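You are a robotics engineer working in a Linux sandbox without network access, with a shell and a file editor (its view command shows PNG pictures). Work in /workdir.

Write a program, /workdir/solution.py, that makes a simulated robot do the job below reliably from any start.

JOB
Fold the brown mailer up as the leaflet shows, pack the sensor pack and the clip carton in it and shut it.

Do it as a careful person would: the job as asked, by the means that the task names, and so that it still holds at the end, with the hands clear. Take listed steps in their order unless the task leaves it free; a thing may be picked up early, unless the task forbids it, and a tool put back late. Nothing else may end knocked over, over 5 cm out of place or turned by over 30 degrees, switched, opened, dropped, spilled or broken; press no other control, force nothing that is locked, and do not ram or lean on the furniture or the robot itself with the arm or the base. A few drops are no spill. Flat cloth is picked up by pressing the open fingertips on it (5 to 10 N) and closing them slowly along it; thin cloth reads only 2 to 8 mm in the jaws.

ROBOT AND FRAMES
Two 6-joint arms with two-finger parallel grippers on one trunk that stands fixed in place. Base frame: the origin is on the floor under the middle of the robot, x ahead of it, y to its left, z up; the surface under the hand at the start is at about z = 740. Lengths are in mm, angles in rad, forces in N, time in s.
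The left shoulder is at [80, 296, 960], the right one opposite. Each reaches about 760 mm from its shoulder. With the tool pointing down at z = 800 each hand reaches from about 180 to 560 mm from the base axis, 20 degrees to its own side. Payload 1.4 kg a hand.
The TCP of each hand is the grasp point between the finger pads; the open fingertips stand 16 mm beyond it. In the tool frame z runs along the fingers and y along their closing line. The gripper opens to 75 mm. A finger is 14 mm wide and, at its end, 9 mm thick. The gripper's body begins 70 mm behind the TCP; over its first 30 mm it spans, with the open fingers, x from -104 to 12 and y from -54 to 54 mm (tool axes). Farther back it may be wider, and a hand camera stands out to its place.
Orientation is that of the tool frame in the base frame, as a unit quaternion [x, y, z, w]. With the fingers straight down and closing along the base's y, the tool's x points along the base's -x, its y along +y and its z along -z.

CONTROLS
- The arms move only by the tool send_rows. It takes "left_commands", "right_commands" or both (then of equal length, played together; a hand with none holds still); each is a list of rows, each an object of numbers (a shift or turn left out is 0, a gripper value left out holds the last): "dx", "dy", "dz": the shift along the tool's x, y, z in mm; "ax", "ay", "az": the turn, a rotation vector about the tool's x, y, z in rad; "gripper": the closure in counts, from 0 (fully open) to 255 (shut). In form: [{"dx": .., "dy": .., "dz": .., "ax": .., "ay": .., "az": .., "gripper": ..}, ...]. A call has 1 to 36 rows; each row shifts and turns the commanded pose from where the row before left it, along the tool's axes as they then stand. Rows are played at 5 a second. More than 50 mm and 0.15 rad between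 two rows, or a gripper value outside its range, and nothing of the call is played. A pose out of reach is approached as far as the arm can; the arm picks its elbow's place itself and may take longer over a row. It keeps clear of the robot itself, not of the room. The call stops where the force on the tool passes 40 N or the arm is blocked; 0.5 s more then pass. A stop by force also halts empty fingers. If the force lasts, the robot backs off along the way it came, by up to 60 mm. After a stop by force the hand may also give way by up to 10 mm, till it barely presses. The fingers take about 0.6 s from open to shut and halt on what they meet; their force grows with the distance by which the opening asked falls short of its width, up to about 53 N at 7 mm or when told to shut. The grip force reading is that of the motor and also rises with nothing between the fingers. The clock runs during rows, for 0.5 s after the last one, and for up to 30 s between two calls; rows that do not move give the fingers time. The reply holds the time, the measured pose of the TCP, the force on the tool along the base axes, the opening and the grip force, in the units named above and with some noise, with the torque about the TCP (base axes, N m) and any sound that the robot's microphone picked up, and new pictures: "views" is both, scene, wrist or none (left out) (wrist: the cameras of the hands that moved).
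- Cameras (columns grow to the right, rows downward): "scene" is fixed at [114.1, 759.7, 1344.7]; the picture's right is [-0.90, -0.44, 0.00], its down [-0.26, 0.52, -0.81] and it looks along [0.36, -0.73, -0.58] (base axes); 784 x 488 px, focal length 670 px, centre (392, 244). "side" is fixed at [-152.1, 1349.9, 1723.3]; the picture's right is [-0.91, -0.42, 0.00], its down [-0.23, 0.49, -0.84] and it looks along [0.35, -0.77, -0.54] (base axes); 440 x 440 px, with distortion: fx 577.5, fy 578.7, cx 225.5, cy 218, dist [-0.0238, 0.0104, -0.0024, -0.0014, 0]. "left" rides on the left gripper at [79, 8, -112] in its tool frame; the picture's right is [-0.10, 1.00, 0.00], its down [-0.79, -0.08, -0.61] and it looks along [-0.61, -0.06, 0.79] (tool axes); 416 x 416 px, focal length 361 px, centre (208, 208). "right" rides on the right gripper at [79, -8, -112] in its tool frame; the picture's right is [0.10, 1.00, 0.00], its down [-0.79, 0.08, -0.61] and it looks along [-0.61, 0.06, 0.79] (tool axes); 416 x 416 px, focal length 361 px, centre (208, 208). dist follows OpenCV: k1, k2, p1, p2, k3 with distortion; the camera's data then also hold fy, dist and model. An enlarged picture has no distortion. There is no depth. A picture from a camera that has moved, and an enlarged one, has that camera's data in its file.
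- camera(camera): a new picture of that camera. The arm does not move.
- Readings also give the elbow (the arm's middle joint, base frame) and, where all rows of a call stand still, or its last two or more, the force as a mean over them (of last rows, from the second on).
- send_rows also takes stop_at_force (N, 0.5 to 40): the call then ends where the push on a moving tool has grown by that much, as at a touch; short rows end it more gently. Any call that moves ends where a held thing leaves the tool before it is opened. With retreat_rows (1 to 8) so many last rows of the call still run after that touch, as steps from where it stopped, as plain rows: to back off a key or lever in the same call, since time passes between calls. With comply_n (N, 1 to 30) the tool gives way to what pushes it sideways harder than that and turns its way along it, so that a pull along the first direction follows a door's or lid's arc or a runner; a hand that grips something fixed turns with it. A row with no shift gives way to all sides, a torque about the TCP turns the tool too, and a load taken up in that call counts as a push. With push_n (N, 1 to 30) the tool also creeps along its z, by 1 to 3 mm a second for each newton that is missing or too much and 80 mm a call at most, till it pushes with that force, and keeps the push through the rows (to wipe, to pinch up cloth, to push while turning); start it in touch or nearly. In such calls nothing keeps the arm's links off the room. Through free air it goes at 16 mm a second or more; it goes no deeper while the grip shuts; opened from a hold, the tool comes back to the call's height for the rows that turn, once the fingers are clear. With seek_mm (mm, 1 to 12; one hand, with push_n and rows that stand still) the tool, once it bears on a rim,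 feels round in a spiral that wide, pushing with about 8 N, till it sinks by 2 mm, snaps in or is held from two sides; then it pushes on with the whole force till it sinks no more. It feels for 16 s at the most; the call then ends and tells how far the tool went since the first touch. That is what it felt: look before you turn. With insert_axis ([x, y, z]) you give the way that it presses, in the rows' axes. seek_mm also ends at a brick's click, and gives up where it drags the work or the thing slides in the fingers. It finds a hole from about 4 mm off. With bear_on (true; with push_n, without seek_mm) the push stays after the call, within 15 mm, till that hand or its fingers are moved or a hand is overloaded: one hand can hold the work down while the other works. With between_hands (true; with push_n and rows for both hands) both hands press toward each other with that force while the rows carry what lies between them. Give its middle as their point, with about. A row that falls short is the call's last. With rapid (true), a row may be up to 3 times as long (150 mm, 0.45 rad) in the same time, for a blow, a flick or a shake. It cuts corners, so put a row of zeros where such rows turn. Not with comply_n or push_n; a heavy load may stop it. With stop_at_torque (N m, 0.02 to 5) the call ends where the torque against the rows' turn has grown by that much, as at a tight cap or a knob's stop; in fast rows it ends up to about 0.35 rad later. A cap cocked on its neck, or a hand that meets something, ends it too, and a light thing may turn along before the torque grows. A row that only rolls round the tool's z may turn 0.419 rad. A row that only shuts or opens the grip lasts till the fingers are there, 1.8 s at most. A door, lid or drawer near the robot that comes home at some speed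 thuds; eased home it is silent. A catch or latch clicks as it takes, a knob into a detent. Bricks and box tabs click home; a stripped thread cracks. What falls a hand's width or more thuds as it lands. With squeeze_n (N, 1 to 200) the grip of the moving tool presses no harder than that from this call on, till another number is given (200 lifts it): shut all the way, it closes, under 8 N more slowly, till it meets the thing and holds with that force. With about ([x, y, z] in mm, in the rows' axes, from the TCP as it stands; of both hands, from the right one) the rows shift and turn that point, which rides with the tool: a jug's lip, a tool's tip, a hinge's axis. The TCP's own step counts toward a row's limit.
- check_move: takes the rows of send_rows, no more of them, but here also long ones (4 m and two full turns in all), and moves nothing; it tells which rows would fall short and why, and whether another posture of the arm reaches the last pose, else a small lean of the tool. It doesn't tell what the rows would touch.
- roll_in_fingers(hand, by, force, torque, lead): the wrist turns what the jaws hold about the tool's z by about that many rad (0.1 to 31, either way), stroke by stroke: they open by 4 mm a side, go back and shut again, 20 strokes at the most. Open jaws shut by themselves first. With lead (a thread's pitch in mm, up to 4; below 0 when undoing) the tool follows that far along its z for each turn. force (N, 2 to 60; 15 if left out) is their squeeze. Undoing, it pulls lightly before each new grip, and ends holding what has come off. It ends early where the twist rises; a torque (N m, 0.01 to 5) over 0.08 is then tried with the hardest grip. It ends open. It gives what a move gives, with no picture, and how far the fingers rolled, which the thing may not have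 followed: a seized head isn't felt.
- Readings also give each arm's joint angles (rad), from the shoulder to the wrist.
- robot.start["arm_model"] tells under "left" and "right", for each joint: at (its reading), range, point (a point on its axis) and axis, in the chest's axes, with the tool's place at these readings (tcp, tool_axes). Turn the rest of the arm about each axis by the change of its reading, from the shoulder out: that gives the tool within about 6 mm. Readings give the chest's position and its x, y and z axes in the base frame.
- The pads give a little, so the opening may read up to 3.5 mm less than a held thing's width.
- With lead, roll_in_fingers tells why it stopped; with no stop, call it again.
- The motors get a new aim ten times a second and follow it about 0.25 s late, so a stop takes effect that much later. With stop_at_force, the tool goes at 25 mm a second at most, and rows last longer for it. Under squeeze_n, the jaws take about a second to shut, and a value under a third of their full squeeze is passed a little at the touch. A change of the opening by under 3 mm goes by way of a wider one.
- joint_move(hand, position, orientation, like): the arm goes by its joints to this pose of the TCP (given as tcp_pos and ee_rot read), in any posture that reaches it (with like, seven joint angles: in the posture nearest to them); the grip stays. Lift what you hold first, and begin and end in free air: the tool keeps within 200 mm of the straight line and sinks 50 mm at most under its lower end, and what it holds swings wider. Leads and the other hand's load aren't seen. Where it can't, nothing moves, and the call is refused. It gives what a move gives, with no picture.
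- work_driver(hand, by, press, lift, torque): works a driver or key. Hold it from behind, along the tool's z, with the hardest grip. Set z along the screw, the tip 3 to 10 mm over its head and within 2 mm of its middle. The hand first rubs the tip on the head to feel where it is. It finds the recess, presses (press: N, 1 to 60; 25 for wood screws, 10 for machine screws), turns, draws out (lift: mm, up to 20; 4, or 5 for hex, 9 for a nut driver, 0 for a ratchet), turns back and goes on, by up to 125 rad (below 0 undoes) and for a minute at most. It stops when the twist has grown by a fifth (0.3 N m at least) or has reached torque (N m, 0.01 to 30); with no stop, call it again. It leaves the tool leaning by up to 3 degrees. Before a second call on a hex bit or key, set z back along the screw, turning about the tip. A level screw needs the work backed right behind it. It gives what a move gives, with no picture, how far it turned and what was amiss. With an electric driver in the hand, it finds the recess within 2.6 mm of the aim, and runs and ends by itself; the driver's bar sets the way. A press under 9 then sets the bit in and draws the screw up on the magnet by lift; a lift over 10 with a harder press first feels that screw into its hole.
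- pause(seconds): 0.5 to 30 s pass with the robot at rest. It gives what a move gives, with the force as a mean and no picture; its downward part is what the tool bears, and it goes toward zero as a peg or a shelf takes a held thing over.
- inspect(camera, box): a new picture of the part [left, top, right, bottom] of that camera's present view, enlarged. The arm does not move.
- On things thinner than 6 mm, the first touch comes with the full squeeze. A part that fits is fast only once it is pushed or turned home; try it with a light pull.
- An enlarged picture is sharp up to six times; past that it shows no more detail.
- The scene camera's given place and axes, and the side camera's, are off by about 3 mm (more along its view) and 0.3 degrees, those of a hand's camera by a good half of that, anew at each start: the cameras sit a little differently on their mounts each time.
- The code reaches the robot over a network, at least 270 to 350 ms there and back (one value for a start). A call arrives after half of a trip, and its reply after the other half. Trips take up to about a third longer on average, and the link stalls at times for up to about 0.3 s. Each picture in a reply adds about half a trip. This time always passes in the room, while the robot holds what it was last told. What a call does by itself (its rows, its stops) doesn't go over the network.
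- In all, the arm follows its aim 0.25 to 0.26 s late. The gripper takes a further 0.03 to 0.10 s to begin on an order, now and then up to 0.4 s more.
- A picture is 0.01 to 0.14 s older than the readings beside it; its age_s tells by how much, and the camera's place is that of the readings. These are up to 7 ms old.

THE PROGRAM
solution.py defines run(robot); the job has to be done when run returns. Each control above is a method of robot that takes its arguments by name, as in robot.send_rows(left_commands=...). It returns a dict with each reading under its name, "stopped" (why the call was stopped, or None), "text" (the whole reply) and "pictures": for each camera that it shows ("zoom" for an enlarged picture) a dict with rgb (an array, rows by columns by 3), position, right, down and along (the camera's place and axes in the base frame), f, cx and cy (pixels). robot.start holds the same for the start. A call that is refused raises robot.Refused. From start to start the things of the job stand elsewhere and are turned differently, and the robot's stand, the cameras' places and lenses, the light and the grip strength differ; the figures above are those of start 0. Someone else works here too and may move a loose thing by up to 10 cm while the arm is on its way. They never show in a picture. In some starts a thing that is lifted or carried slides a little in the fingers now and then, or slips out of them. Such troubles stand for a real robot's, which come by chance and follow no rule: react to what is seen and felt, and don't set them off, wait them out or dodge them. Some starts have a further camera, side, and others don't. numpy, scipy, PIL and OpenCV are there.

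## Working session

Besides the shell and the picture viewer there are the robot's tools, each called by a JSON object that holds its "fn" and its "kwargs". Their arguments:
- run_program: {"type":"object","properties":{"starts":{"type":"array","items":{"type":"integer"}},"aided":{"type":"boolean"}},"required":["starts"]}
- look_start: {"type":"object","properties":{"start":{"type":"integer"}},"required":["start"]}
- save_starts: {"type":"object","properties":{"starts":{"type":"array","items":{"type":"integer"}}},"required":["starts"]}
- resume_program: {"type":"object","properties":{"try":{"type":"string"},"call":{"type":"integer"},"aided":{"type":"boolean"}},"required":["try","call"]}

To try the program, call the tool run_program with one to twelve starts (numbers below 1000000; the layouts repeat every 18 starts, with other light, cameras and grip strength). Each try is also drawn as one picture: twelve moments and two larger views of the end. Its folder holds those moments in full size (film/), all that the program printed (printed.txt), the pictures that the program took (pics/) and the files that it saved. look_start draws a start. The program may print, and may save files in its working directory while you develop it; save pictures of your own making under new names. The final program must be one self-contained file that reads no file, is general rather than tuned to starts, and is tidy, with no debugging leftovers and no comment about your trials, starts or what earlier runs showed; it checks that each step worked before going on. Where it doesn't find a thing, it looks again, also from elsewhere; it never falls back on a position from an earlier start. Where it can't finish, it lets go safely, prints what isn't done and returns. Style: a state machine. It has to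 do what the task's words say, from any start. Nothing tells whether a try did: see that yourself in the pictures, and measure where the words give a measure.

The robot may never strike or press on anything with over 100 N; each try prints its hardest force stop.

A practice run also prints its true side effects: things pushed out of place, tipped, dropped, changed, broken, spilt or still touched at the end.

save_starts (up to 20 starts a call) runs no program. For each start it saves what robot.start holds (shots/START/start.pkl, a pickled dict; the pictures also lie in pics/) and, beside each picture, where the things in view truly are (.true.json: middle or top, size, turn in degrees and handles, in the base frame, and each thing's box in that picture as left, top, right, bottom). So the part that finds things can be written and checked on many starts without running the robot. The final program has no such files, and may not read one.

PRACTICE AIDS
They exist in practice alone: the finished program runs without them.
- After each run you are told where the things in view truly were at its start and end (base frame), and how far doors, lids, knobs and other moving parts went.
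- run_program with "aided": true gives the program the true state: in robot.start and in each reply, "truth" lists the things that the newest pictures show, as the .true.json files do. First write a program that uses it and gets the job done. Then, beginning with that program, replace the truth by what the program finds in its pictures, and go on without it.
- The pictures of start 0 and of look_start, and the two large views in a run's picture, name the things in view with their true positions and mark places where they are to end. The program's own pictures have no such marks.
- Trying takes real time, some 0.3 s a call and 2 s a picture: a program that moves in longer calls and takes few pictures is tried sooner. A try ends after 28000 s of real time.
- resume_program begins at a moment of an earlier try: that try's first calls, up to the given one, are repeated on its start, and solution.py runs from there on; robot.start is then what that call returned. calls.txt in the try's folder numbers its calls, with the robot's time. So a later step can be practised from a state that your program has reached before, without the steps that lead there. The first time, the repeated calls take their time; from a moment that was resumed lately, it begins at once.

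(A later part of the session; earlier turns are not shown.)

View /workdir/v/a.png

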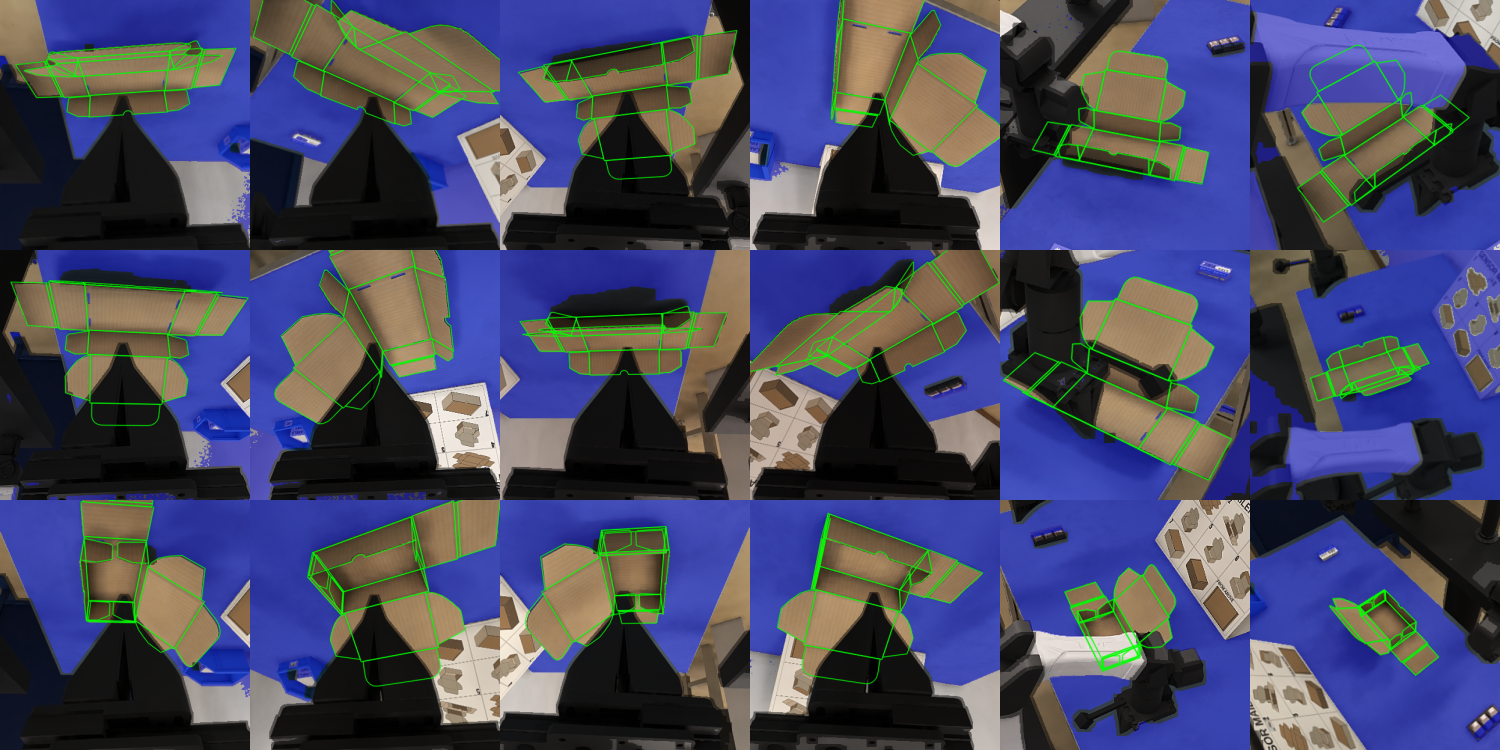

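```bash
cd /workdir && wc -l src/*.py && cat src/d_eyes.py
```

```text
   160 src/a_arm.py
   178 src/b_hands.py
   178 src/c_model.py
   316 src/d_eyes.py
   130 src/dbg.py
   120 src/e_plan.py
   951 src/f_job.py
  2033 total
# ---------------------------------------------------------------- seeing

NUDGE_SIGMA = np.r_[[1.0] * 3, [np.radians(0.2)] * 3]
ARM_SIGMA = np.r_[np.radians([0.6, 1.2, 0.8, 3, 2, 3]), 15, 6, 4, np.radians([0.5, 1.0, 0.01])]
MOUNT_SIGMA = np.r_[[2.0] * 3, [np.radians(0.2)] * 3]
ANGLE_RANGES = {'ear': (-44, 136), 'front': (-4, 116), 'back': (-4, 106), 'lid': (-70, 108), 'tuck': (-20, 116),
                'wing': (-20, 116), 'outer': (-4, 96), 'inner': (-6, 190)}
HALF_EDGE, EDGE_COST, VETO, PRIOR_PULL = 0.02, 0.3, 1.0, 1.5
STAND_SIGMA = np.r_[[4.0] * 3, [np.radians(0.35)] * 3]


def sample(image, uv):
    """The image's values at these places; not a number outside it."""
    if not uv.size:
        return np.zeros(uv.shape[:-1] + image.shape[2:])
    grid = (uv - 0.5).astype(np.float32).reshape((-1,) + uv.shape[-2:])
    return cv2.remap(image, grid[..., 0], grid[..., 1], cv2.INTER_LINEAR, borderValue=[np.nan] * 4).reshape(uv.shape[:-1] + image.shape[2:])


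def screws(P, g, points, axes):
    """How fast each of P moves along its g when it turns about each of these axes."""
    return np.einsum('nk,njk->nj', g, np.cross(axes, P[:, None] - points))


def robust_fit(A, miss, value, sigma, scale):
    """The change of some values that best explains the misses, keeping the values within about sigma of zero."""
    x = np.zeros(len(value))
    for softness in (4, 2, 1, 1):
        w = 1 / (1 + ((A @ x - miss) / (scale * softness)) ** 2) / (1.5 * scale) ** 2
        x = np.linalg.solve((A.T * w) @ A + np.diag(sigma ** -2), (A.T * w) @ miss - value / sigma ** 2)
    return x


class View:
    """A picture, and where its camera stood."""

    def __init__(self, name, picture, hands):
        self.name, self.rgb = name, np.asarray(picture['rgb'])
        self.f, self.centre = np.array([picture['f'], picture.get('fy', picture['f'])]), np.array([picture['cx'], picture['cy']])
        if picture.get('dist') is not None:
            K = np.array([[self.f[0], 0, self.centre[0]], [0, self.f[1], self.centre[1]], [0, 0, 1]])
            self.rgb = cv2.undistort(self.rgb, K, np.array(picture['dist'], float))
        self.prepare()
        axes = Rotation.from_matrix(np.array([picture[k] for k in ('right', 'down', 'along')], float).T).as_matrix()
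        self.given = self.pose = np.array(picture['position'], float), axes
        self.nudge = np.zeros(6)
        if name in SIDE:
            p, R = hands.reading(name)
            self.q, self.given = hands.joints(name), (R.T @ (self.given[0] - p), R.T @ axes)
            self.opening = hands.gap(name)

    def prepare(self):
        red, green, blue = cv2.split(cv2.GaussianBlur(self.rgb.astype(np.float32), (0, 0), 0.7))
        self.warmth, self.light = (red - blue) / (red + blue + 30), (red + green + blue) / 3
        dark = cv2.morphologyEx(((self.light < 60) & (self.warmth < 0.1)).astype(np.uint8), cv2.MORPH_OPEN, np.ones((5, 5)))
        self.clear = 1 - cv2.dilate(dark, np.ones((9, 9))).astype(np.float32)
        self.card = np.clip((self.warmth - 0.06) / 0.1, -1, 1) * self.clear

    @cached_property
    def contrast(self):
        """The squares and the product of the picture's slopes across and down, of brightness and of warmth together."""
        slopes = [(cv2.Sobel(c, -1, 1, 0, scale=1 / 8), cv2.Sobel(c, -1, 0, 1, scale=1 / 8)) for c in (np.log(self.light + 10), 2 * self.warmth)]
        return cv2.GaussianBlur(sum(cv2.merge([x * x, x * y, y * y]) for x, y in slopes), (0, 0), 1.1)

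    def edge_strength(self, uv, n):
        """How strong an edge with normal n passes these places; not a number where the view is blocked."""
        xx, xy, yy = np.moveaxis(sample(self.contrast, uv), -1, 0)
        across = np.maximum(xx * n[..., 0] ** 2 + 2 * xy * n[..., 0] * n[..., 1] + yy * n[..., 1] ** 2, 0)
        return np.where(sample(self.clear, uv) > 0.5, np.sqrt(across) - np.sqrt(np.maximum(xx + yy - across, 0)), np.nan)

    def normals(self, P, T):
        """The places of edge points in the picture, the edge's normals there, and its length there for each mm."""
        uv = self.project(P)
        n = (self.project(P + T) - uv)[..., ::-1] * [1, -1]
        length = np.linalg.norm(n, axis=-1)
        return uv, n / (length[..., None] + 1e-9), length

    def unhidden(self, P, frames):
        """Which of these points none of these panels hides."""
        seen = np.ones(P.shape[:-1], bool)
        for number, name in enumerate(PANELS):
            if name in frames:
                R, t = frames[name]
                p, c = (P - t) @ R - UP, (self.pose[0] - t) @ R - UP
                behind = seen & (p[..., 2] * np.sign(c[2]) < -1)
                hit = p[behind] + (c - p[behind]) * (p[behind][:, 2:] / (p[behind][:, 2:] - c[2]))
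                seen[behind] = panel_at(hit[:, 0], hit[:, 1]) != number
        return seen

    def place(self, offsets, mounts):
        (c, R), by = self.given, mounts[self.name] + self.nudge
        c, R = c + R @ by[:3], R @ rot(by[3:])
        if self.name in SIDE:
            p, T = true_fk(self.name, self.q, offsets[self.name])
            c, R = p + T @ c, T @ R
        self.pose = c, R

    def project(self, P):
        d = (P - self.pose[0]) @ self.pose[1]
        return self.centre + self.f * d[..., :2] / np.maximum(d[..., 2:], 1.0)

    def slope(self, P, n):
        """How far the picture of P moves along n, for each mm that P moves."""
        d = (P - self.pose[0]) @ self.pose[1]
        g = n * self.f / d[:, 2:]
        return np.c_[g, -(g * d[:, :2]).sum(1) / d[:, 2]] @ self.pose[1].T

    def outline(self, box):
        """Points of the card's outline, their places in the picture, and the outline's normals there."""
        frames, mask = box.frames(), np.zeros(self.warmth.shape, np.uint8)
        for name, (R, t) in frames.items():
            corners = self.project(t + np.insert(PANELS[name][3], 2, 1, 1) @ R.T)
            cv2.fillPoly(mask, [np.round(16 * (corners - 0.5)).astype(np.int32)], 1, shift=4)
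        P = np.vstack([t + RIMS[name][0] @ R.T for name, (R, t) in frames.items()])
        T = np.vstack([np.cross(UP, RIMS[name][1]) @ R.T for name, (R, t) in frames.items()])
        (uv, n, _), mask = self.normals(P, T), mask.astype(np.float32)
        n *= np.sign(sample(mask, uv - 3 * n) - sample(mask, uv + 3 * n))[:, None]
        free = (sample(mask, uv - 3 * n) > 0) & (sample(mask, uv + 3 * n) == 0) & (sample(mask, uv + 7 * n) == 0)
        free &= (P - self.pose[0]) @ self.pose[1][:, 2] > 40
        return P[free], uv[free], n[free]

    def card_edges(self, uv, normal, reach):
        """Along each normal, the nearest step from card to something cooler: its distance, and whether there is one."""
        t = np.arange(-reach - 3, reach + 3.01, 0.5)
        profile = sample(self.warmth, uv[:, None] + t[None, :, None] * normal[:, None])
        t, step = t[6:-6], profile[:, 4:-8] - profile[:, 8:-4]
        step = np.where((profile[:, :-12] > 0.12) & (profile[:, 12:] < -0.02) & np.isfinite(step), step, 0) * (1 - 0.3 * (t / reach) ** 2)
        peak = step.max(1, keepdims=True)
        weight = np.where(np.abs(t - t[step.argmax(1), None]) <= 1.5, np.maximum(step - peak / 2, 0), 0)
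        return (weight * t).sum(1) / (weight.sum(1) + 1e-9), peak[:, 0] > 0.08


def outline_match(views, box):
    """From 0 to 1: how much of the outline that should be in sight parts card from something else."""
    steps = []
    for view in views:
        _, uv, n = view.outline(box)
        within, beyond = sample(view.card, uv - 3 * n), sample(view.card, uv + 3 * n)
        steps.append(((within - beyond) / 2)[np.abs(within * beyond) > 0])
    return np.concatenate(steps).sum() / (sum(map(len, steps)) + 100)


def search_table(views, box, cell=6.0):
    """Places all over the table where the mailer's sections at some heights best fit the card that the views show there."""
    X, Y = np.meshgrid(np.arange(60, 800, cell), np.arange(-600, 600, cell), indexing='ij')
    points, layers, found = box.local(np.vstack([t + surface(PANELS[name][3], 4) @ R.T for name, (R, t) in box.frames().items()])), [], []
    for z in (0, 30, 55, 100, 140):
        section = points[np.abs(points[:, 2] - z) < 4]
        if len(section):
            card = np.array([sample(v.card, v.project(np.stack([X, Y, 0 * X + TABLE_Z + z], -1))) for v in views])
            layers.append((z, section, np.clip((card > 0.6).sum(0) - 2 * (card < -0.9).sum(0), -2, 1).astype(np.float32)))
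    for yaw in range(0, 360, 4):
        score = 0
        for z, section, seen in layers:
            shape = np.zeros((111, 111), np.float32)
            shape[tuple(np.round(section @ rot_z(np.radians(yaw)).T / cell + 55).astype(int).T[:2])] = 1
            kernel = 2 * shape if z else 2 * shape - cv2.dilate(shape, np.ones((13, 13)))
            score = score + cv2.filter2D(seen, -1, kernel, borderType=cv2.BORDER_CONSTANT)
        i = np.unravel_index(score.argmax(), score.shape)
        found.append((score[i], X[i], Y[i], yaw))
    places = []
    for _, x, y, yaw in sorted(found, reverse=True):
        if not any(box.moved((x, y), yaw).near(place, 60, 30) for place in places):
            places.append(box.moved((x, y), yaw))
    return places[:3]


def slide_to_outline(views, box, step, count):
    """The mailer at the best of the places near by, `count` steps (mm) to each side and as many turns."""
    grid = np.arange(-count, count + 1)
    moves = np.array(list(product(step * grid, step * grid, step / 170 * grid)))
    score = -0.02 * np.linalg.norm(moves * [1, 1, 100], axis=1)
    for view in views:
        P, uv, n = (part[::3] for part in view.outline(box))
        slopes = np.stack([view.slope(P, np.tile(axis, (len(P), 1))) for axis in np.eye(2)], -1)
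        flow = np.stack([slopes[:, 0], slopes[:, 1], np.einsum('nk,nkj->nj', np.cross(UP, P - box.centre), slopes)])
        places, card = (uv + np.tensordot(moves, flow, 1)).astype(np.float32), cv2.GaussianBlur(view.card, (0, 0), step / 4)
        n = ((1 + step / 2) * n).astype(np.float32)
        score += np.nansum(sample(card, places - n) - sample(card, places + n), 1)
    x, y, turn = moves[score.argmax()]
    return box.moved(box.centre + [x, y, 0], box.yaw + np.degrees(turn))


def swing_to_edges(views, box, name, expected):
    """The mailer with one panel at the angle where the pictures best show it."""
    low, high = next(span for kind, span in ANGLE_RANGES.items() if kind in name)
    angles, frames = np.arange(low, high, 2.0), box.frames()
    parts = [name] + [child for child in branch(name)[1:] if name in ('front', 'back') and 'ear' in child and abs(box.angle[child]) < 30]
    others = {panel: frame for panel, frame in frames.items() if panel not in branch(name)}
    shapes = [box.bent(name, a).frames(parts) for a in angles]

    def placed(flat, shifted=True):
        return np.array([np.vstack([shifted * shape[part][1] + flat(part) @ shape[part][0].T for part in parts]) for shape in shapes])

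    P, T = placed(lambda part: box.edges(part)[0]), placed(lambda part: box.edges(part)[1], False)
    S = placed(lambda part: SURFACES[part][::3])
    score = -PRIOR_PULL * np.sqrt(np.abs(angles - expected) + 4) - 5 * np.maximum(TABLE_Z - 4 - S[..., 2].min(1), 0)
    for view in views:
        uv, n, length = view.normals(P, T)
        strength = np.maximum(view.edge_strength(uv, n), 0)
        score += np.nansum((strength / (strength + HALF_EDGE) - EDGE_COST) * np.minimum(length, 1) * view.unhidden(P, others), 1)
        score += VETO * np.nansum(np.minimum(sample(view.card, view.project(S)), 0) * view.unhidden(S, others), 1)
    return box.bent(name, angles[score.argmax()])


def snap_to_edges(views, box, panels, reaches):
    """Moves the mailer, these panels and, by a hair, the cameras, till the edges lie on those in the pictures."""
    start, count = box, 3 + len(panels)
    shifts = np.zeros((len(views), 2))
    for reach in reaches:
        frames, rows, misses, t = box.frames(), [], [], np.arange(-reach, reach + 0.01, 0.5)
        P, T = (np.vstack([(1 - k) * frames[name][1] + box.edges(name)[k] @ frames[name][0].T for name in PANELS]) for k in (0, 1))
        owner = np.concatenate([[name] * len(box.edges(name)[0]) for name in PANELS])
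        moving = np.array([np.full(len(P), True)] + [np.isin(owner, branch(name)) for name in panels]).T
        hinges = np.array([box.centre] + [box.on(name, *PANELS[name][1]) for name in panels])
        axes = np.array([UP] + [frames[name][0] @ PANELS[name][2] for name in panels])
        for i, view in enumerate(views):
            uv, n, length = view.normals(P, T)
            profile = view.edge_strength((uv + shifts[i])[:, None] + t[:, None] * n[:, None], n[:, None])
            peak = profile.max(1, keepdims=True)
            weight = np.maximum(profile - 0.6 * peak, 0)
            hit = view.unhidden(P, frames) & (peak[:, 0] > HALF_EDGE) & (length > 0.25) & (np.maximum(weight[:, 0], weight[:, -1]) < 0.3 * peak[:, 0])
            g = view.slope(P[hit], n[hit])
            A = np.zeros((len(g), count + shifts.size))
            A[:, :count] = np.c_[g[:, :2], np.radians(screws(P[hit], g, hinges, axes)) * moving[hit]]
            A[:, count + 2 * i:count + 2 * i + 2] = n[hit]
            rows.append(A)
            misses.append(weight[hit] @ t / weight[hit].sum(1))
        value = np.r_[0, 0, 0, [box.bend(name) - start.bend(name) for name in panels], shifts.ravel()]
        x = robust_fit(np.vstack(rows), np.concatenate(misses), value, np.r_[5, 5, 3, [2.0] * len(panels), [0.3] * shifts.size], reach / 4)
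        box, shifts = box.moved(box.centre + np.r_[x[:2], 0], box.yaw + x[2]), shifts + x[count:].reshape(-1, 2)
        for name, change in zip(panels, x[3:]):
            box = box.bent(name, box.bend(name) + change)
    return box


class Eyes:
    """Takes pictures and finds the mailer and the items in them."""

    def __init__(self, robot, hands):
        self.robot, self.hands = robot, hands
        self.mounts = {name: np.zeros(6) for name in ('left', 'right', 'scene', 'side')}
        self.fixed = [name for name in ('scene', 'side') if name in robot.start['pictures']]

    def fixed_views(self):
        return [self.placed(name, self.robot.camera(camera=name)['pictures'][name]) for name in self.fixed]

    def hand_views(self, hand):
        return [self.placed(hand, self.hands.picture(hand)[hand])]

    def placed(self, name, picture):
        view = View(name, picture, self.hands)
        view.place(self.hands.offset, self.mounts)
        return view

    def calibrate(self, views, box, reaches):
        """Moves the blank, the arms' offsets and the cameras till the outline fits the views; tells how much of it does."""
        offsets = dict(self.hands.offset)
        for reach in reaches:
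            blocks = {'box': (np.zeros(3), np.array([100, 100, 1.0]))}
            blocks.update({i: (v.nudge, NUDGE_SIGMA * (1 if v.name in SIDE else 0.2)) for i, v in enumerate(views)})
            blocks.update({h + ' arm': (offsets[h], ARM_SIGMA) for h in SIDE})
            blocks.update({name: (m, MOUNT_SIGMA if name in SIDE else STAND_SIGMA) for name, m in self.mounts.items()})
            ends = np.cumsum([len(value) for value, _ in blocks.values()])
            span = {key: slice(end - len(blocks[key][0]), end) for key, end in zip(blocks, ends)}
            rows, misses, tried = [], [], 0
            for i, view in enumerate(views):
                P, uv, n = view.outline(box)
                if not len(P):
                    continue
                miss, hit = view.card_edges(uv, n, reach)
                tried += len(P)
                P, g = P[hit], view.slope(P[hit], n[hit])
                A = np.zeros((len(P), ends[-1]))
                A[:, span['box']] = np.c_[g[:, :2], screws(P, g, box.centre[None], UP[None])]
                A[:, span[i]] = A[:, span[view.name]] = -np.c_[g @ view.pose[1], screws(P, g, view.pose[0][None], view.pose[1].T)]
                if view.name in SIDE:
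                    pts, axes, _ = chain(view.name, view.q + offsets[view.name][:6])
                    pts += offsets[view.name][6:9]
                    A[:, span[view.name + ' arm']] = -np.c_[screws(P, g, pts[:6], axes), g, screws(P, g, pts[:1], np.eye(3))]
                rows.append(A)
                misses.append(miss[hit])
            if sum(map(len, misses)) < 30:
                return 0.0
            A, miss = np.vstack(rows), np.concatenate(misses)
            value, sigma = (np.concatenate(part) for part in zip(*blocks.values()))
            x = robust_fit(A, miss, value, sigma, max(0.6, reach / 6))
            box.centre, box.yaw = box.centre + np.r_[x[:2], 0], wrap(box.yaw + np.degrees(x[2]))
            offsets = {h: offsets[h] + x[span[h + ' arm']] for h in SIDE}
            self.mounts = {name: m + x[span[name]] for name, m in self.mounts.items()}
            for i, view in enumerate(views):
                view.nudge = view.nudge + x[span[i]]
                view.place(offsets, self.mounts)
        for hand in SIDE:
            self.hands.recalibrate(hand, offsets[hand])
        return (np.abs(A @ x - miss) < 1).sum() / tried

    def fit_mailer(self, views, box, panels):
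        """The mailer as the views show it, given where it should be and which panels may have moved."""
        panels = [name for name in PANELS if name in panels and not name.startswith('top')]

        def settle(found):
            found = slide_to_outline(views, slide_to_outline(views, found, 7, 5), 2.5, 3)
            for _ in range(2):
                for name in panels:
                    found = swing_to_edges(views, found, name, box.bend(name))
                found = snap_to_edges(views, slide_to_outline(views, found, 2, 2), panels, (5, 4, 3))
            return found

        found = settle(box)
        if outline_match(views, found) < 0.65:
            others = map(settle, search_table(views, box))
            found, _ = best([found, *others], lambda f: outline_match(views, f) - abs(wrap(f.yaw - box.yaw)) / 2000)
        return found, outline_match(views, found)
```

```bash
cd /workdir && cat src/c_model.py && cat bb.py lk.py ev.py sv.py
```

```text
# ---------------------------------------------------------------- the mailer and the items
# The mailer's frame lies in the middle of its base: x toward its right wall, y toward its back wall and lid.

SIGN = {'R': 1.0, 'L': -1.0}
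HAND_AT = {'R': 'right', 'L': 'left'}
ITEM_SIZE = {'sensor pack': (105.0, 50.0, 17.0), 'clip carton': (75.0, 46.0, 17.0)}


def die_cut():
    """For each panel of the blank: its parent, a point and the axis of its crease, and its outline."""
    notch = [(10 * np.cos(a), -111.3 + 10 * np.sin(a)) for a in np.linspace(np.pi, 0, 6)]
    corner = [(51.5 + 22 * np.cos(a), 246.3 + 22 * np.sin(a)) for a in np.linspace(0, np.pi / 2, 5)]
    ear = [(83.3, 55.5), (129.5, 55.5), (133, 59.5), (133, 93.5), (108.5, 107.5), (83.3, 109.5)]
    panels = {
        'base': (None, (0, 0), (1, 0), [(85.7, -53.5), (85.7, 53.5), (-85.7, 53.5), (-85.7, -53.5)]),
        'front': ('base', (0, -53.5), (-1, 0), [(83.3, -111.3), (83.3, -53.5), (-83.3, -53.5), (-83.3, -111.3)] + notch),
        'back': ('base', (0, 53.5), (1, 0), [(83.3, 53.5), (83.3, 111.4), (-83.3, 111.4), (-83.3, 53.5)]),
        'lid': ('back', (0, 111.4), (1, 0), [(77.6, 111.4), (77.6, 216.2), (-77.6, 216.2), (-77.6, 111.4)]),
        'tuck': ('lid', (0, 216.2), (1, 0), [(73.5, 216.2)] + corner + [(-x, y) for x, y in corner[::-1]] + [(-73.5, 216.2)]),
    }
    for side, s in (('R', 1), ('L', -1)):
        flaps = {
            'front_ear': ('front', 83.3, [(x, -y) for x, y in ear[::-1]]),
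            'back_ear': ('back', 83.3, ear),
            'outer': ('base', 85.7, [(85.7, -54.3), (143.8, -54.3), (143.8, 54.3), (85.7, 54.3)]),
            'top': ('outer' + side, 143.8, [(143.8, -51.3), (148.8, -51.1), (148.8, 51.1), (143.8, 51.3)]),
            'inner': ('top' + side, 148.8, [(148.8, -51.1), (205, -48.5), (205, 48.5), (148.8, 51.1)]),
            'wing': ('lid', 77.6, [(77.6, 113), (88, 115), (103, 125), (116, 140.5), (127.3, 158), (127.3, 194), (77.6, 211)]),
        }
        for name, (parent, x, outline) in flaps.items():
            panels[name + side] = (parent, (s * x, 0), (0, -s), [(s * u, v) for u, v in outline][::s])
    return {name: (parent, np.array([*hinge, 1.0]), np.array([*axis, 0.0]), np.array(outline, float))
            for name, (parent, hinge, axis, outline) in panels.items()}


def inside(poly, pts):
    a, b = poly, np.roll(poly, -1, 0)
    x, y = pts[..., 0, None], pts[..., 1, None]
    crossings = ((a[:, 1] > y) != (b[:, 1] > y)) & (x < (b[:, 0] - a[:, 0]) * (y - a[:, 1]) / (b[:, 1] - a[:, 1] + 1e-12) + a[:, 0])
    return crossings.sum(-1) % 2 == 1


def rim(poly, gap):
    """Points along an outline, and its outward normals there."""
    pts, normals = [], []
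    for a, b in zip(poly, np.roll(poly, -1, 0)):
        n, t = max(1, round(np.linalg.norm(b - a) / gap)), unit(b - a)
        pts += [(*(a + (b - a) * (i + 0.5) / n), 1.0) for i in range(n)]
        normals += [(t[1], -t[0], 0.0)] * n
    return np.array(pts), np.array(normals)


def surface(poly, gap=10.0):
    """Points all over a panel."""
    grid = np.array(list(product(*[np.arange(a + gap / 2, b, gap) for a, b in zip(poly.min(0), poly.max(0))], [1.0]))).reshape(-1, 3)
    return np.vstack([rim(poly, 0.7 * gap)[0], grid[inside(poly, grid)]])


def panel_map():
    """A picture of the flat blank, a pixel to the mm, that holds each panel's number."""
    picture = np.full((600, 600), -1, np.int32)
    for number, (*_, outline) in enumerate(PANELS.values()):
        cv2.fillPoly(picture, [np.round(outline[:, ::-1] + 300).astype(np.int32)], number)
    return picture


def panel_at(x, y):
    return PANEL_MAP[np.clip(x + 300.5, 0, 599).astype(int), np.clip(y + 300.5, 0, 599).astype(int)]


def branch(name):
    """A panel and all that hang on it."""
    return [name] + [panel for child, (parent, *_) in PANELS.items() if parent == name for panel in branch(child)]


def on_crease(name, pts):
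    _, hinge, axis, outline = PANELS[name]
    along, across = (pts - hinge) @ axis, (pts - hinge) @ np.cross(UP, axis)
    span = (outline - hinge[:2]) @ axis[:2]
    return (np.abs(across) < 0.1) & (span.min() < along) & (along < span.max())


@lru_cache
def panel_edges(name, flat):
    """Points and directions of the edges that a panel shows: all but its own crease and those of the flat panels on it."""
    pts, normals = RIMS[name]
    shown = ~np.any([on_crease(panel, pts) for panel in flat + (name,) * (name != 'base')] + [np.zeros(len(pts), bool)], 0)
    return pts[shown], np.cross(UP, normals[shown])


PANELS = die_cut()
PANEL_MAP = panel_map()
SURFACES = {name: surface(panel[3]) for name, panel in PANELS.items()}
RIMS = {name: rim(panel[3], 3.5) for name, panel in PANELS.items()}


class Placed:
    """Something that lies flat at a place, turned by yaw."""

    def __init__(self, centre, yaw, z=TABLE_Z):
        self.centre, self.yaw = np.array([centre[0], centre[1], z], float), wrap(yaw)

    def axes(self):
        return rot_z(np.radians(self.yaw))

    def way(self, x, y, z=0.0):
        return self.axes() @ [x, y, z]

    def at(self, x, y, z=0.0):
        return self.centre + self.way(x, y, z)

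    def local(self, p):
        return (p - self.centre) @ self.axes()

    def near(self, other, mm, degrees, period=360):
        return np.linalg.norm(self.centre - other.centre) < mm and abs(wrap(self.yaw - other.yaw, period)) < degrees


class Mailer(Placed):
    """Where the mailer lies and how far each panel is folded."""

    def __init__(self, centre, yaw, angle=None):
        super().__init__(centre, yaw)
        self.angle = dict(angle or dict.fromkeys(PANELS, 0.0))

    def folded(self, **angles):
        return Mailer(self.centre, self.yaw, {**self.angle, **angles})

    def bend(self, name):
        """A panel's angle; for an inner wall, together with that of the narrow top strip on which it hangs."""
        return self.angle[name] + (self.angle[PANELS[name][0]] if name.startswith('inner') else 0)

    def bent(self, name, angle):
        if not name.startswith('inner'):
            return self.folded(**{name: angle})
        top = min(0.8 * angle, 88)
        return self.folded(**{PANELS[name][0]: top, name: angle - top})

    def moved(self, centre, yaw):
        return Mailer(centre, yaw, self.angle)

    def frames(self, names=PANELS):
        """For these panels, the turn and shift that take the flat outline to its place in the room."""
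        @lru_cache
        def frame(name):
            parent, hinge, axis, _ = PANELS[name]
            if not parent:
                return self.axes(), self.centre
            (R, t), turn = frame(parent), rot(axis * np.radians(self.angle[name]))
            return R @ turn, t + R @ (hinge - turn @ hinge)

        return {name: frame(name) for name in names}

    def on(self, name, x, y, z=1.0):
        R, t = self.frames([name])[name]
        return t + R @ [x, y, z]

    def normal(self, name):
        """The normal of a panel's inner face."""
        return self.frames([name])[name][0][:, 2]

    def points(self):
        return np.vstack([t + SURFACES[name] @ R.T for name, (R, t) in self.frames().items()])

    def edges(self, name):
        return panel_edges(name, tuple(child for child, (parent, *_) in PANELS.items() if parent == name and abs(self.angle[child]) < 20))

    def raised(self):
        pts = self.points()
        return pts[pts[:, 2] > TABLE_Z + 4]


def item_points(name, place):
    """Points over the top of an item."""
    length, width, height = ITEM_SIZE[name]
    return np.array([place.at(length * u, width * v, height) for u in np.linspace(-0.5, 0.5, 7) for v in (-0.5, 0, 0.5)])


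"""bb.py [k=v ...] [from=RUN@CALL] [exp=FILE] [dry=S1,S2]: builds the practice version of solution.py"""
import sys,glob,pickle,subprocess,os
os.chdir('/workdir')
opt=dict(a.split('=',1) for a in sys.argv[1:]); state={}
if 'from' in opt:
    r,c=opt['from'].split('@'); d=glob.glob('runs/%03d_start%s'%(int(r.split('_')[0]),(r+'_*').split('_')[1]))[0]; state=pickle.load(open(d+'/marks.pkl','rb'))[int(c)]
    print(d,state['state'])
o={k:(int(v) if v.lstrip('-').isdigit() else v) for k,v in opt.items() if k not in('from','exp','dry')}
src=''.join(open(f).read() for f in sorted(glob.glob('src/[a-z]_*.py')))+open('src/dbg.py').read()
if 'exp' in opt: src+=open(opt['exp']).read()
src+='\nOPT=%r\nSTATE=%r\n'%(o,state)
compile(src,'solution.py','exec'); open('solution.py','w').write(src)
if 'dry' in opt:
    for s in opt['dry'].split(','): subprocess.run(['python3','dry2.py',s]+([d,c] if state else []))
"""offline looks: index(), load(key), draw(views,boxes)"""
exec(open('/workdir/off2.py').read())
import os,sys,time
def index(pat='runs/0[6-9]*_*/looks*.pkl'):
    I=pickle.load(open('v/L/index.pkl','rb')) if os.path.exists('v/L/index.pkl') else {}
    done=I.setdefault('files',set())
    for f in sorted(glob.glob(pat)):
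        if f in done: continue
        done.add(f); r=f.split('/')[1].replace('start','').lstrip('0')
        for i,l in enumerate(pickle.load(open(f,'rb'))):
            if l['kind']=='cal': continue
            k='%s@%d'%(r,l['n'])+('' if l['kind']=='box' else l['name'][0]); pickle.dump(l,open('v/L/%s.pkl'%k,'wb'))
            I[k]=(l['kind'],l.get('state') or l.get('name'),bool(l.get('truth')))
    pickle.dump(I,open('v/L/index.pkl','wb')); I=dict(I); del I['files']; return I
def mkview(d):
    v=View.__new__(View); v.name,v.f,v.centre,v.pose,v.given,v.opening,v.q=(d[k] for k in('name','f','centre','pose','given','opening','q'))
    v.rgb=cv2.imdecode(np.frombuffer(d['png'],np.uint8),1); v.nudge=np.zeros(6); v.prepare(); return v
def load(k):
    l=pickle.load(open('v/L/%s.pkl'%k,'rb')); l['views']=[mkview(d) for d in l['views']]
    for n in ('prior','box','truebox')+('truth',)*(l['kind']=='box'):
        if l.get(n): l[n]=Mailer(*l[n])
    P=lambda v:v and Placed(v[0],v[1],v[0][2])
    l['items']={k:P(v) for k,v in l['items'].items()}
    if l['kind']=='item': l['near']=P(l['near']); l['truth']={k:P(v) for k,v in l['truth'].items()}
    return l
def wire(v,box,col,im,z=1):
    for name,(R,t) in box.frames().items():
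        c=v.project(t+np.insert(PANELS[name][3],2,1,1)@R.T); cv2.polylines(im,[np.round(16*(z*c-.5)).astype(np.int32)],True,col,1,cv2.LINE_AA,4)
def tile(ims,cols,f='v/a.png',h=None):
    h=h or ims[0].shape[0]; ims=[cv2.resize(i,(round(i.shape[1]*h/i.shape[0]),h),interpolation=cv2.INTER_AREA) for i in ims]
    rows=[np.hstack(ims[i:i+cols]) for i in range(0,len(ims),cols)]; w=max(r.shape[1] for r in rows)
    cv2.imwrite(f,np.vstack([np.pad(r,((0,0),(0,w-r.shape[1]),(0,0))) for r in rows])[...,::-1])
"""ev.py PATTERN [every] [k=v]: fits stored box looks, prints the bad ones and stats"""
exec(open('/workdir/lk.py').read())
import re,collections,multiprocessing as mp
cv2.setNumThreads(1)
args=[a for a in sys.argv[1:] if '=' not in a]
for a in sys.argv[1:]:
    if '=' in a: exec(a)
I=index(); keys=[k for k,v in I.items() if v[0]=='box' and v[2] and re.search(args[0],k+' '+v[1])][::int(args[1]) if len(args)>1 else 1]
sh=lambda k:k.replace('front','f').replace('back','b').replace('_ear','e').replace('outer','o').replace('inner','i').replace('wing','w')
def one(k):
    l=load(k); t0=time.process_time(); f,_=Eyes.fit_mailer(Eyes.__new__(Eyes),l['views'],l['prior'],l['panels']); dt=time.process_time()-t0; b=l['truth']
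    return k,dt,b.local(f.centre)[:2],wrap(f.yaw-b.yaw),{n:(l['prior'].bend(n),f.bend(n),b.bend(n)) for n in l['panels'] if n[:3]!='top'},outline_match(l['views'],f),outline_match(l['views'],b)
if __name__=='__main__':
    with mp.Pool(2) as p: R=p.map(one,keys,1)
    E=collections.defaultdict(list); bad=[]
    for k,dt,d,y,A,q,qt in R:
        for n,(p,f,t) in A.items(): E[sh(n).rstrip('LR')].append(f-t)
        w=' '.join('%s %.0f>%.0f/%.0f'%(sh(n),*v) for n,v in A.items() if abs(v[1]-v[2])>globals().get('TOL',5))
        if w or np.abs(d).max()>6 or abs(y)>2: bad.append('%s %s: %s %.1f q%.2f/%.2f %s'%(k,I[k][1],d.round(),y,q,qt,w))
    print(len(R),'looks %.1fs'%np.mean([r[1] for r in R]),'bad',len(bad),'q',np.percentile([r[5] for r in R],[0,5,50]).round(2).tolist(),'pos',np.percentile([np.linalg.norm(r[2]) for r in R],[50,90]),' '.join('%s %.1f/%.1f'%(n,np.median(v),np.percentile(np.abs(v),90)) for n,v in E.items()))
    print('\n'.join(bad[:globals().get('N',25)]))
"""sv.py KEY... : views with truth (green) wire, and card map"""
exec(open('/workdir/lk.py').read())
ims=[]
for k in sys.argv[1:]:
    l=load(k); b=l['truth'] if l['kind']=='box' else l['truebox']
    for v in l['views'][:6]:
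        im=v.rgb.copy(); im[(v.card<-.5)]=im[(v.card<-.5)]//2+np.uint8([0,0,100]); im[v.clear==0]//=2
        wire(v,b,(0,255,0),im)
        if v.name not in SIDE:
            u=np.clip(v.project(b.at(0,50,40)),160,np.array(im.shape[1::-1])-160).astype(int); im=im[u[1]-160:u[1]+160,u[0]-160:u[0]+160]
        ims.append(cv2.resize(im,(250,250),interpolation=cv2.INTER_AREA))
    ims+=[ims[-1]*0]*(6-len(l['views'][:6]))
tile(ims,6)
```

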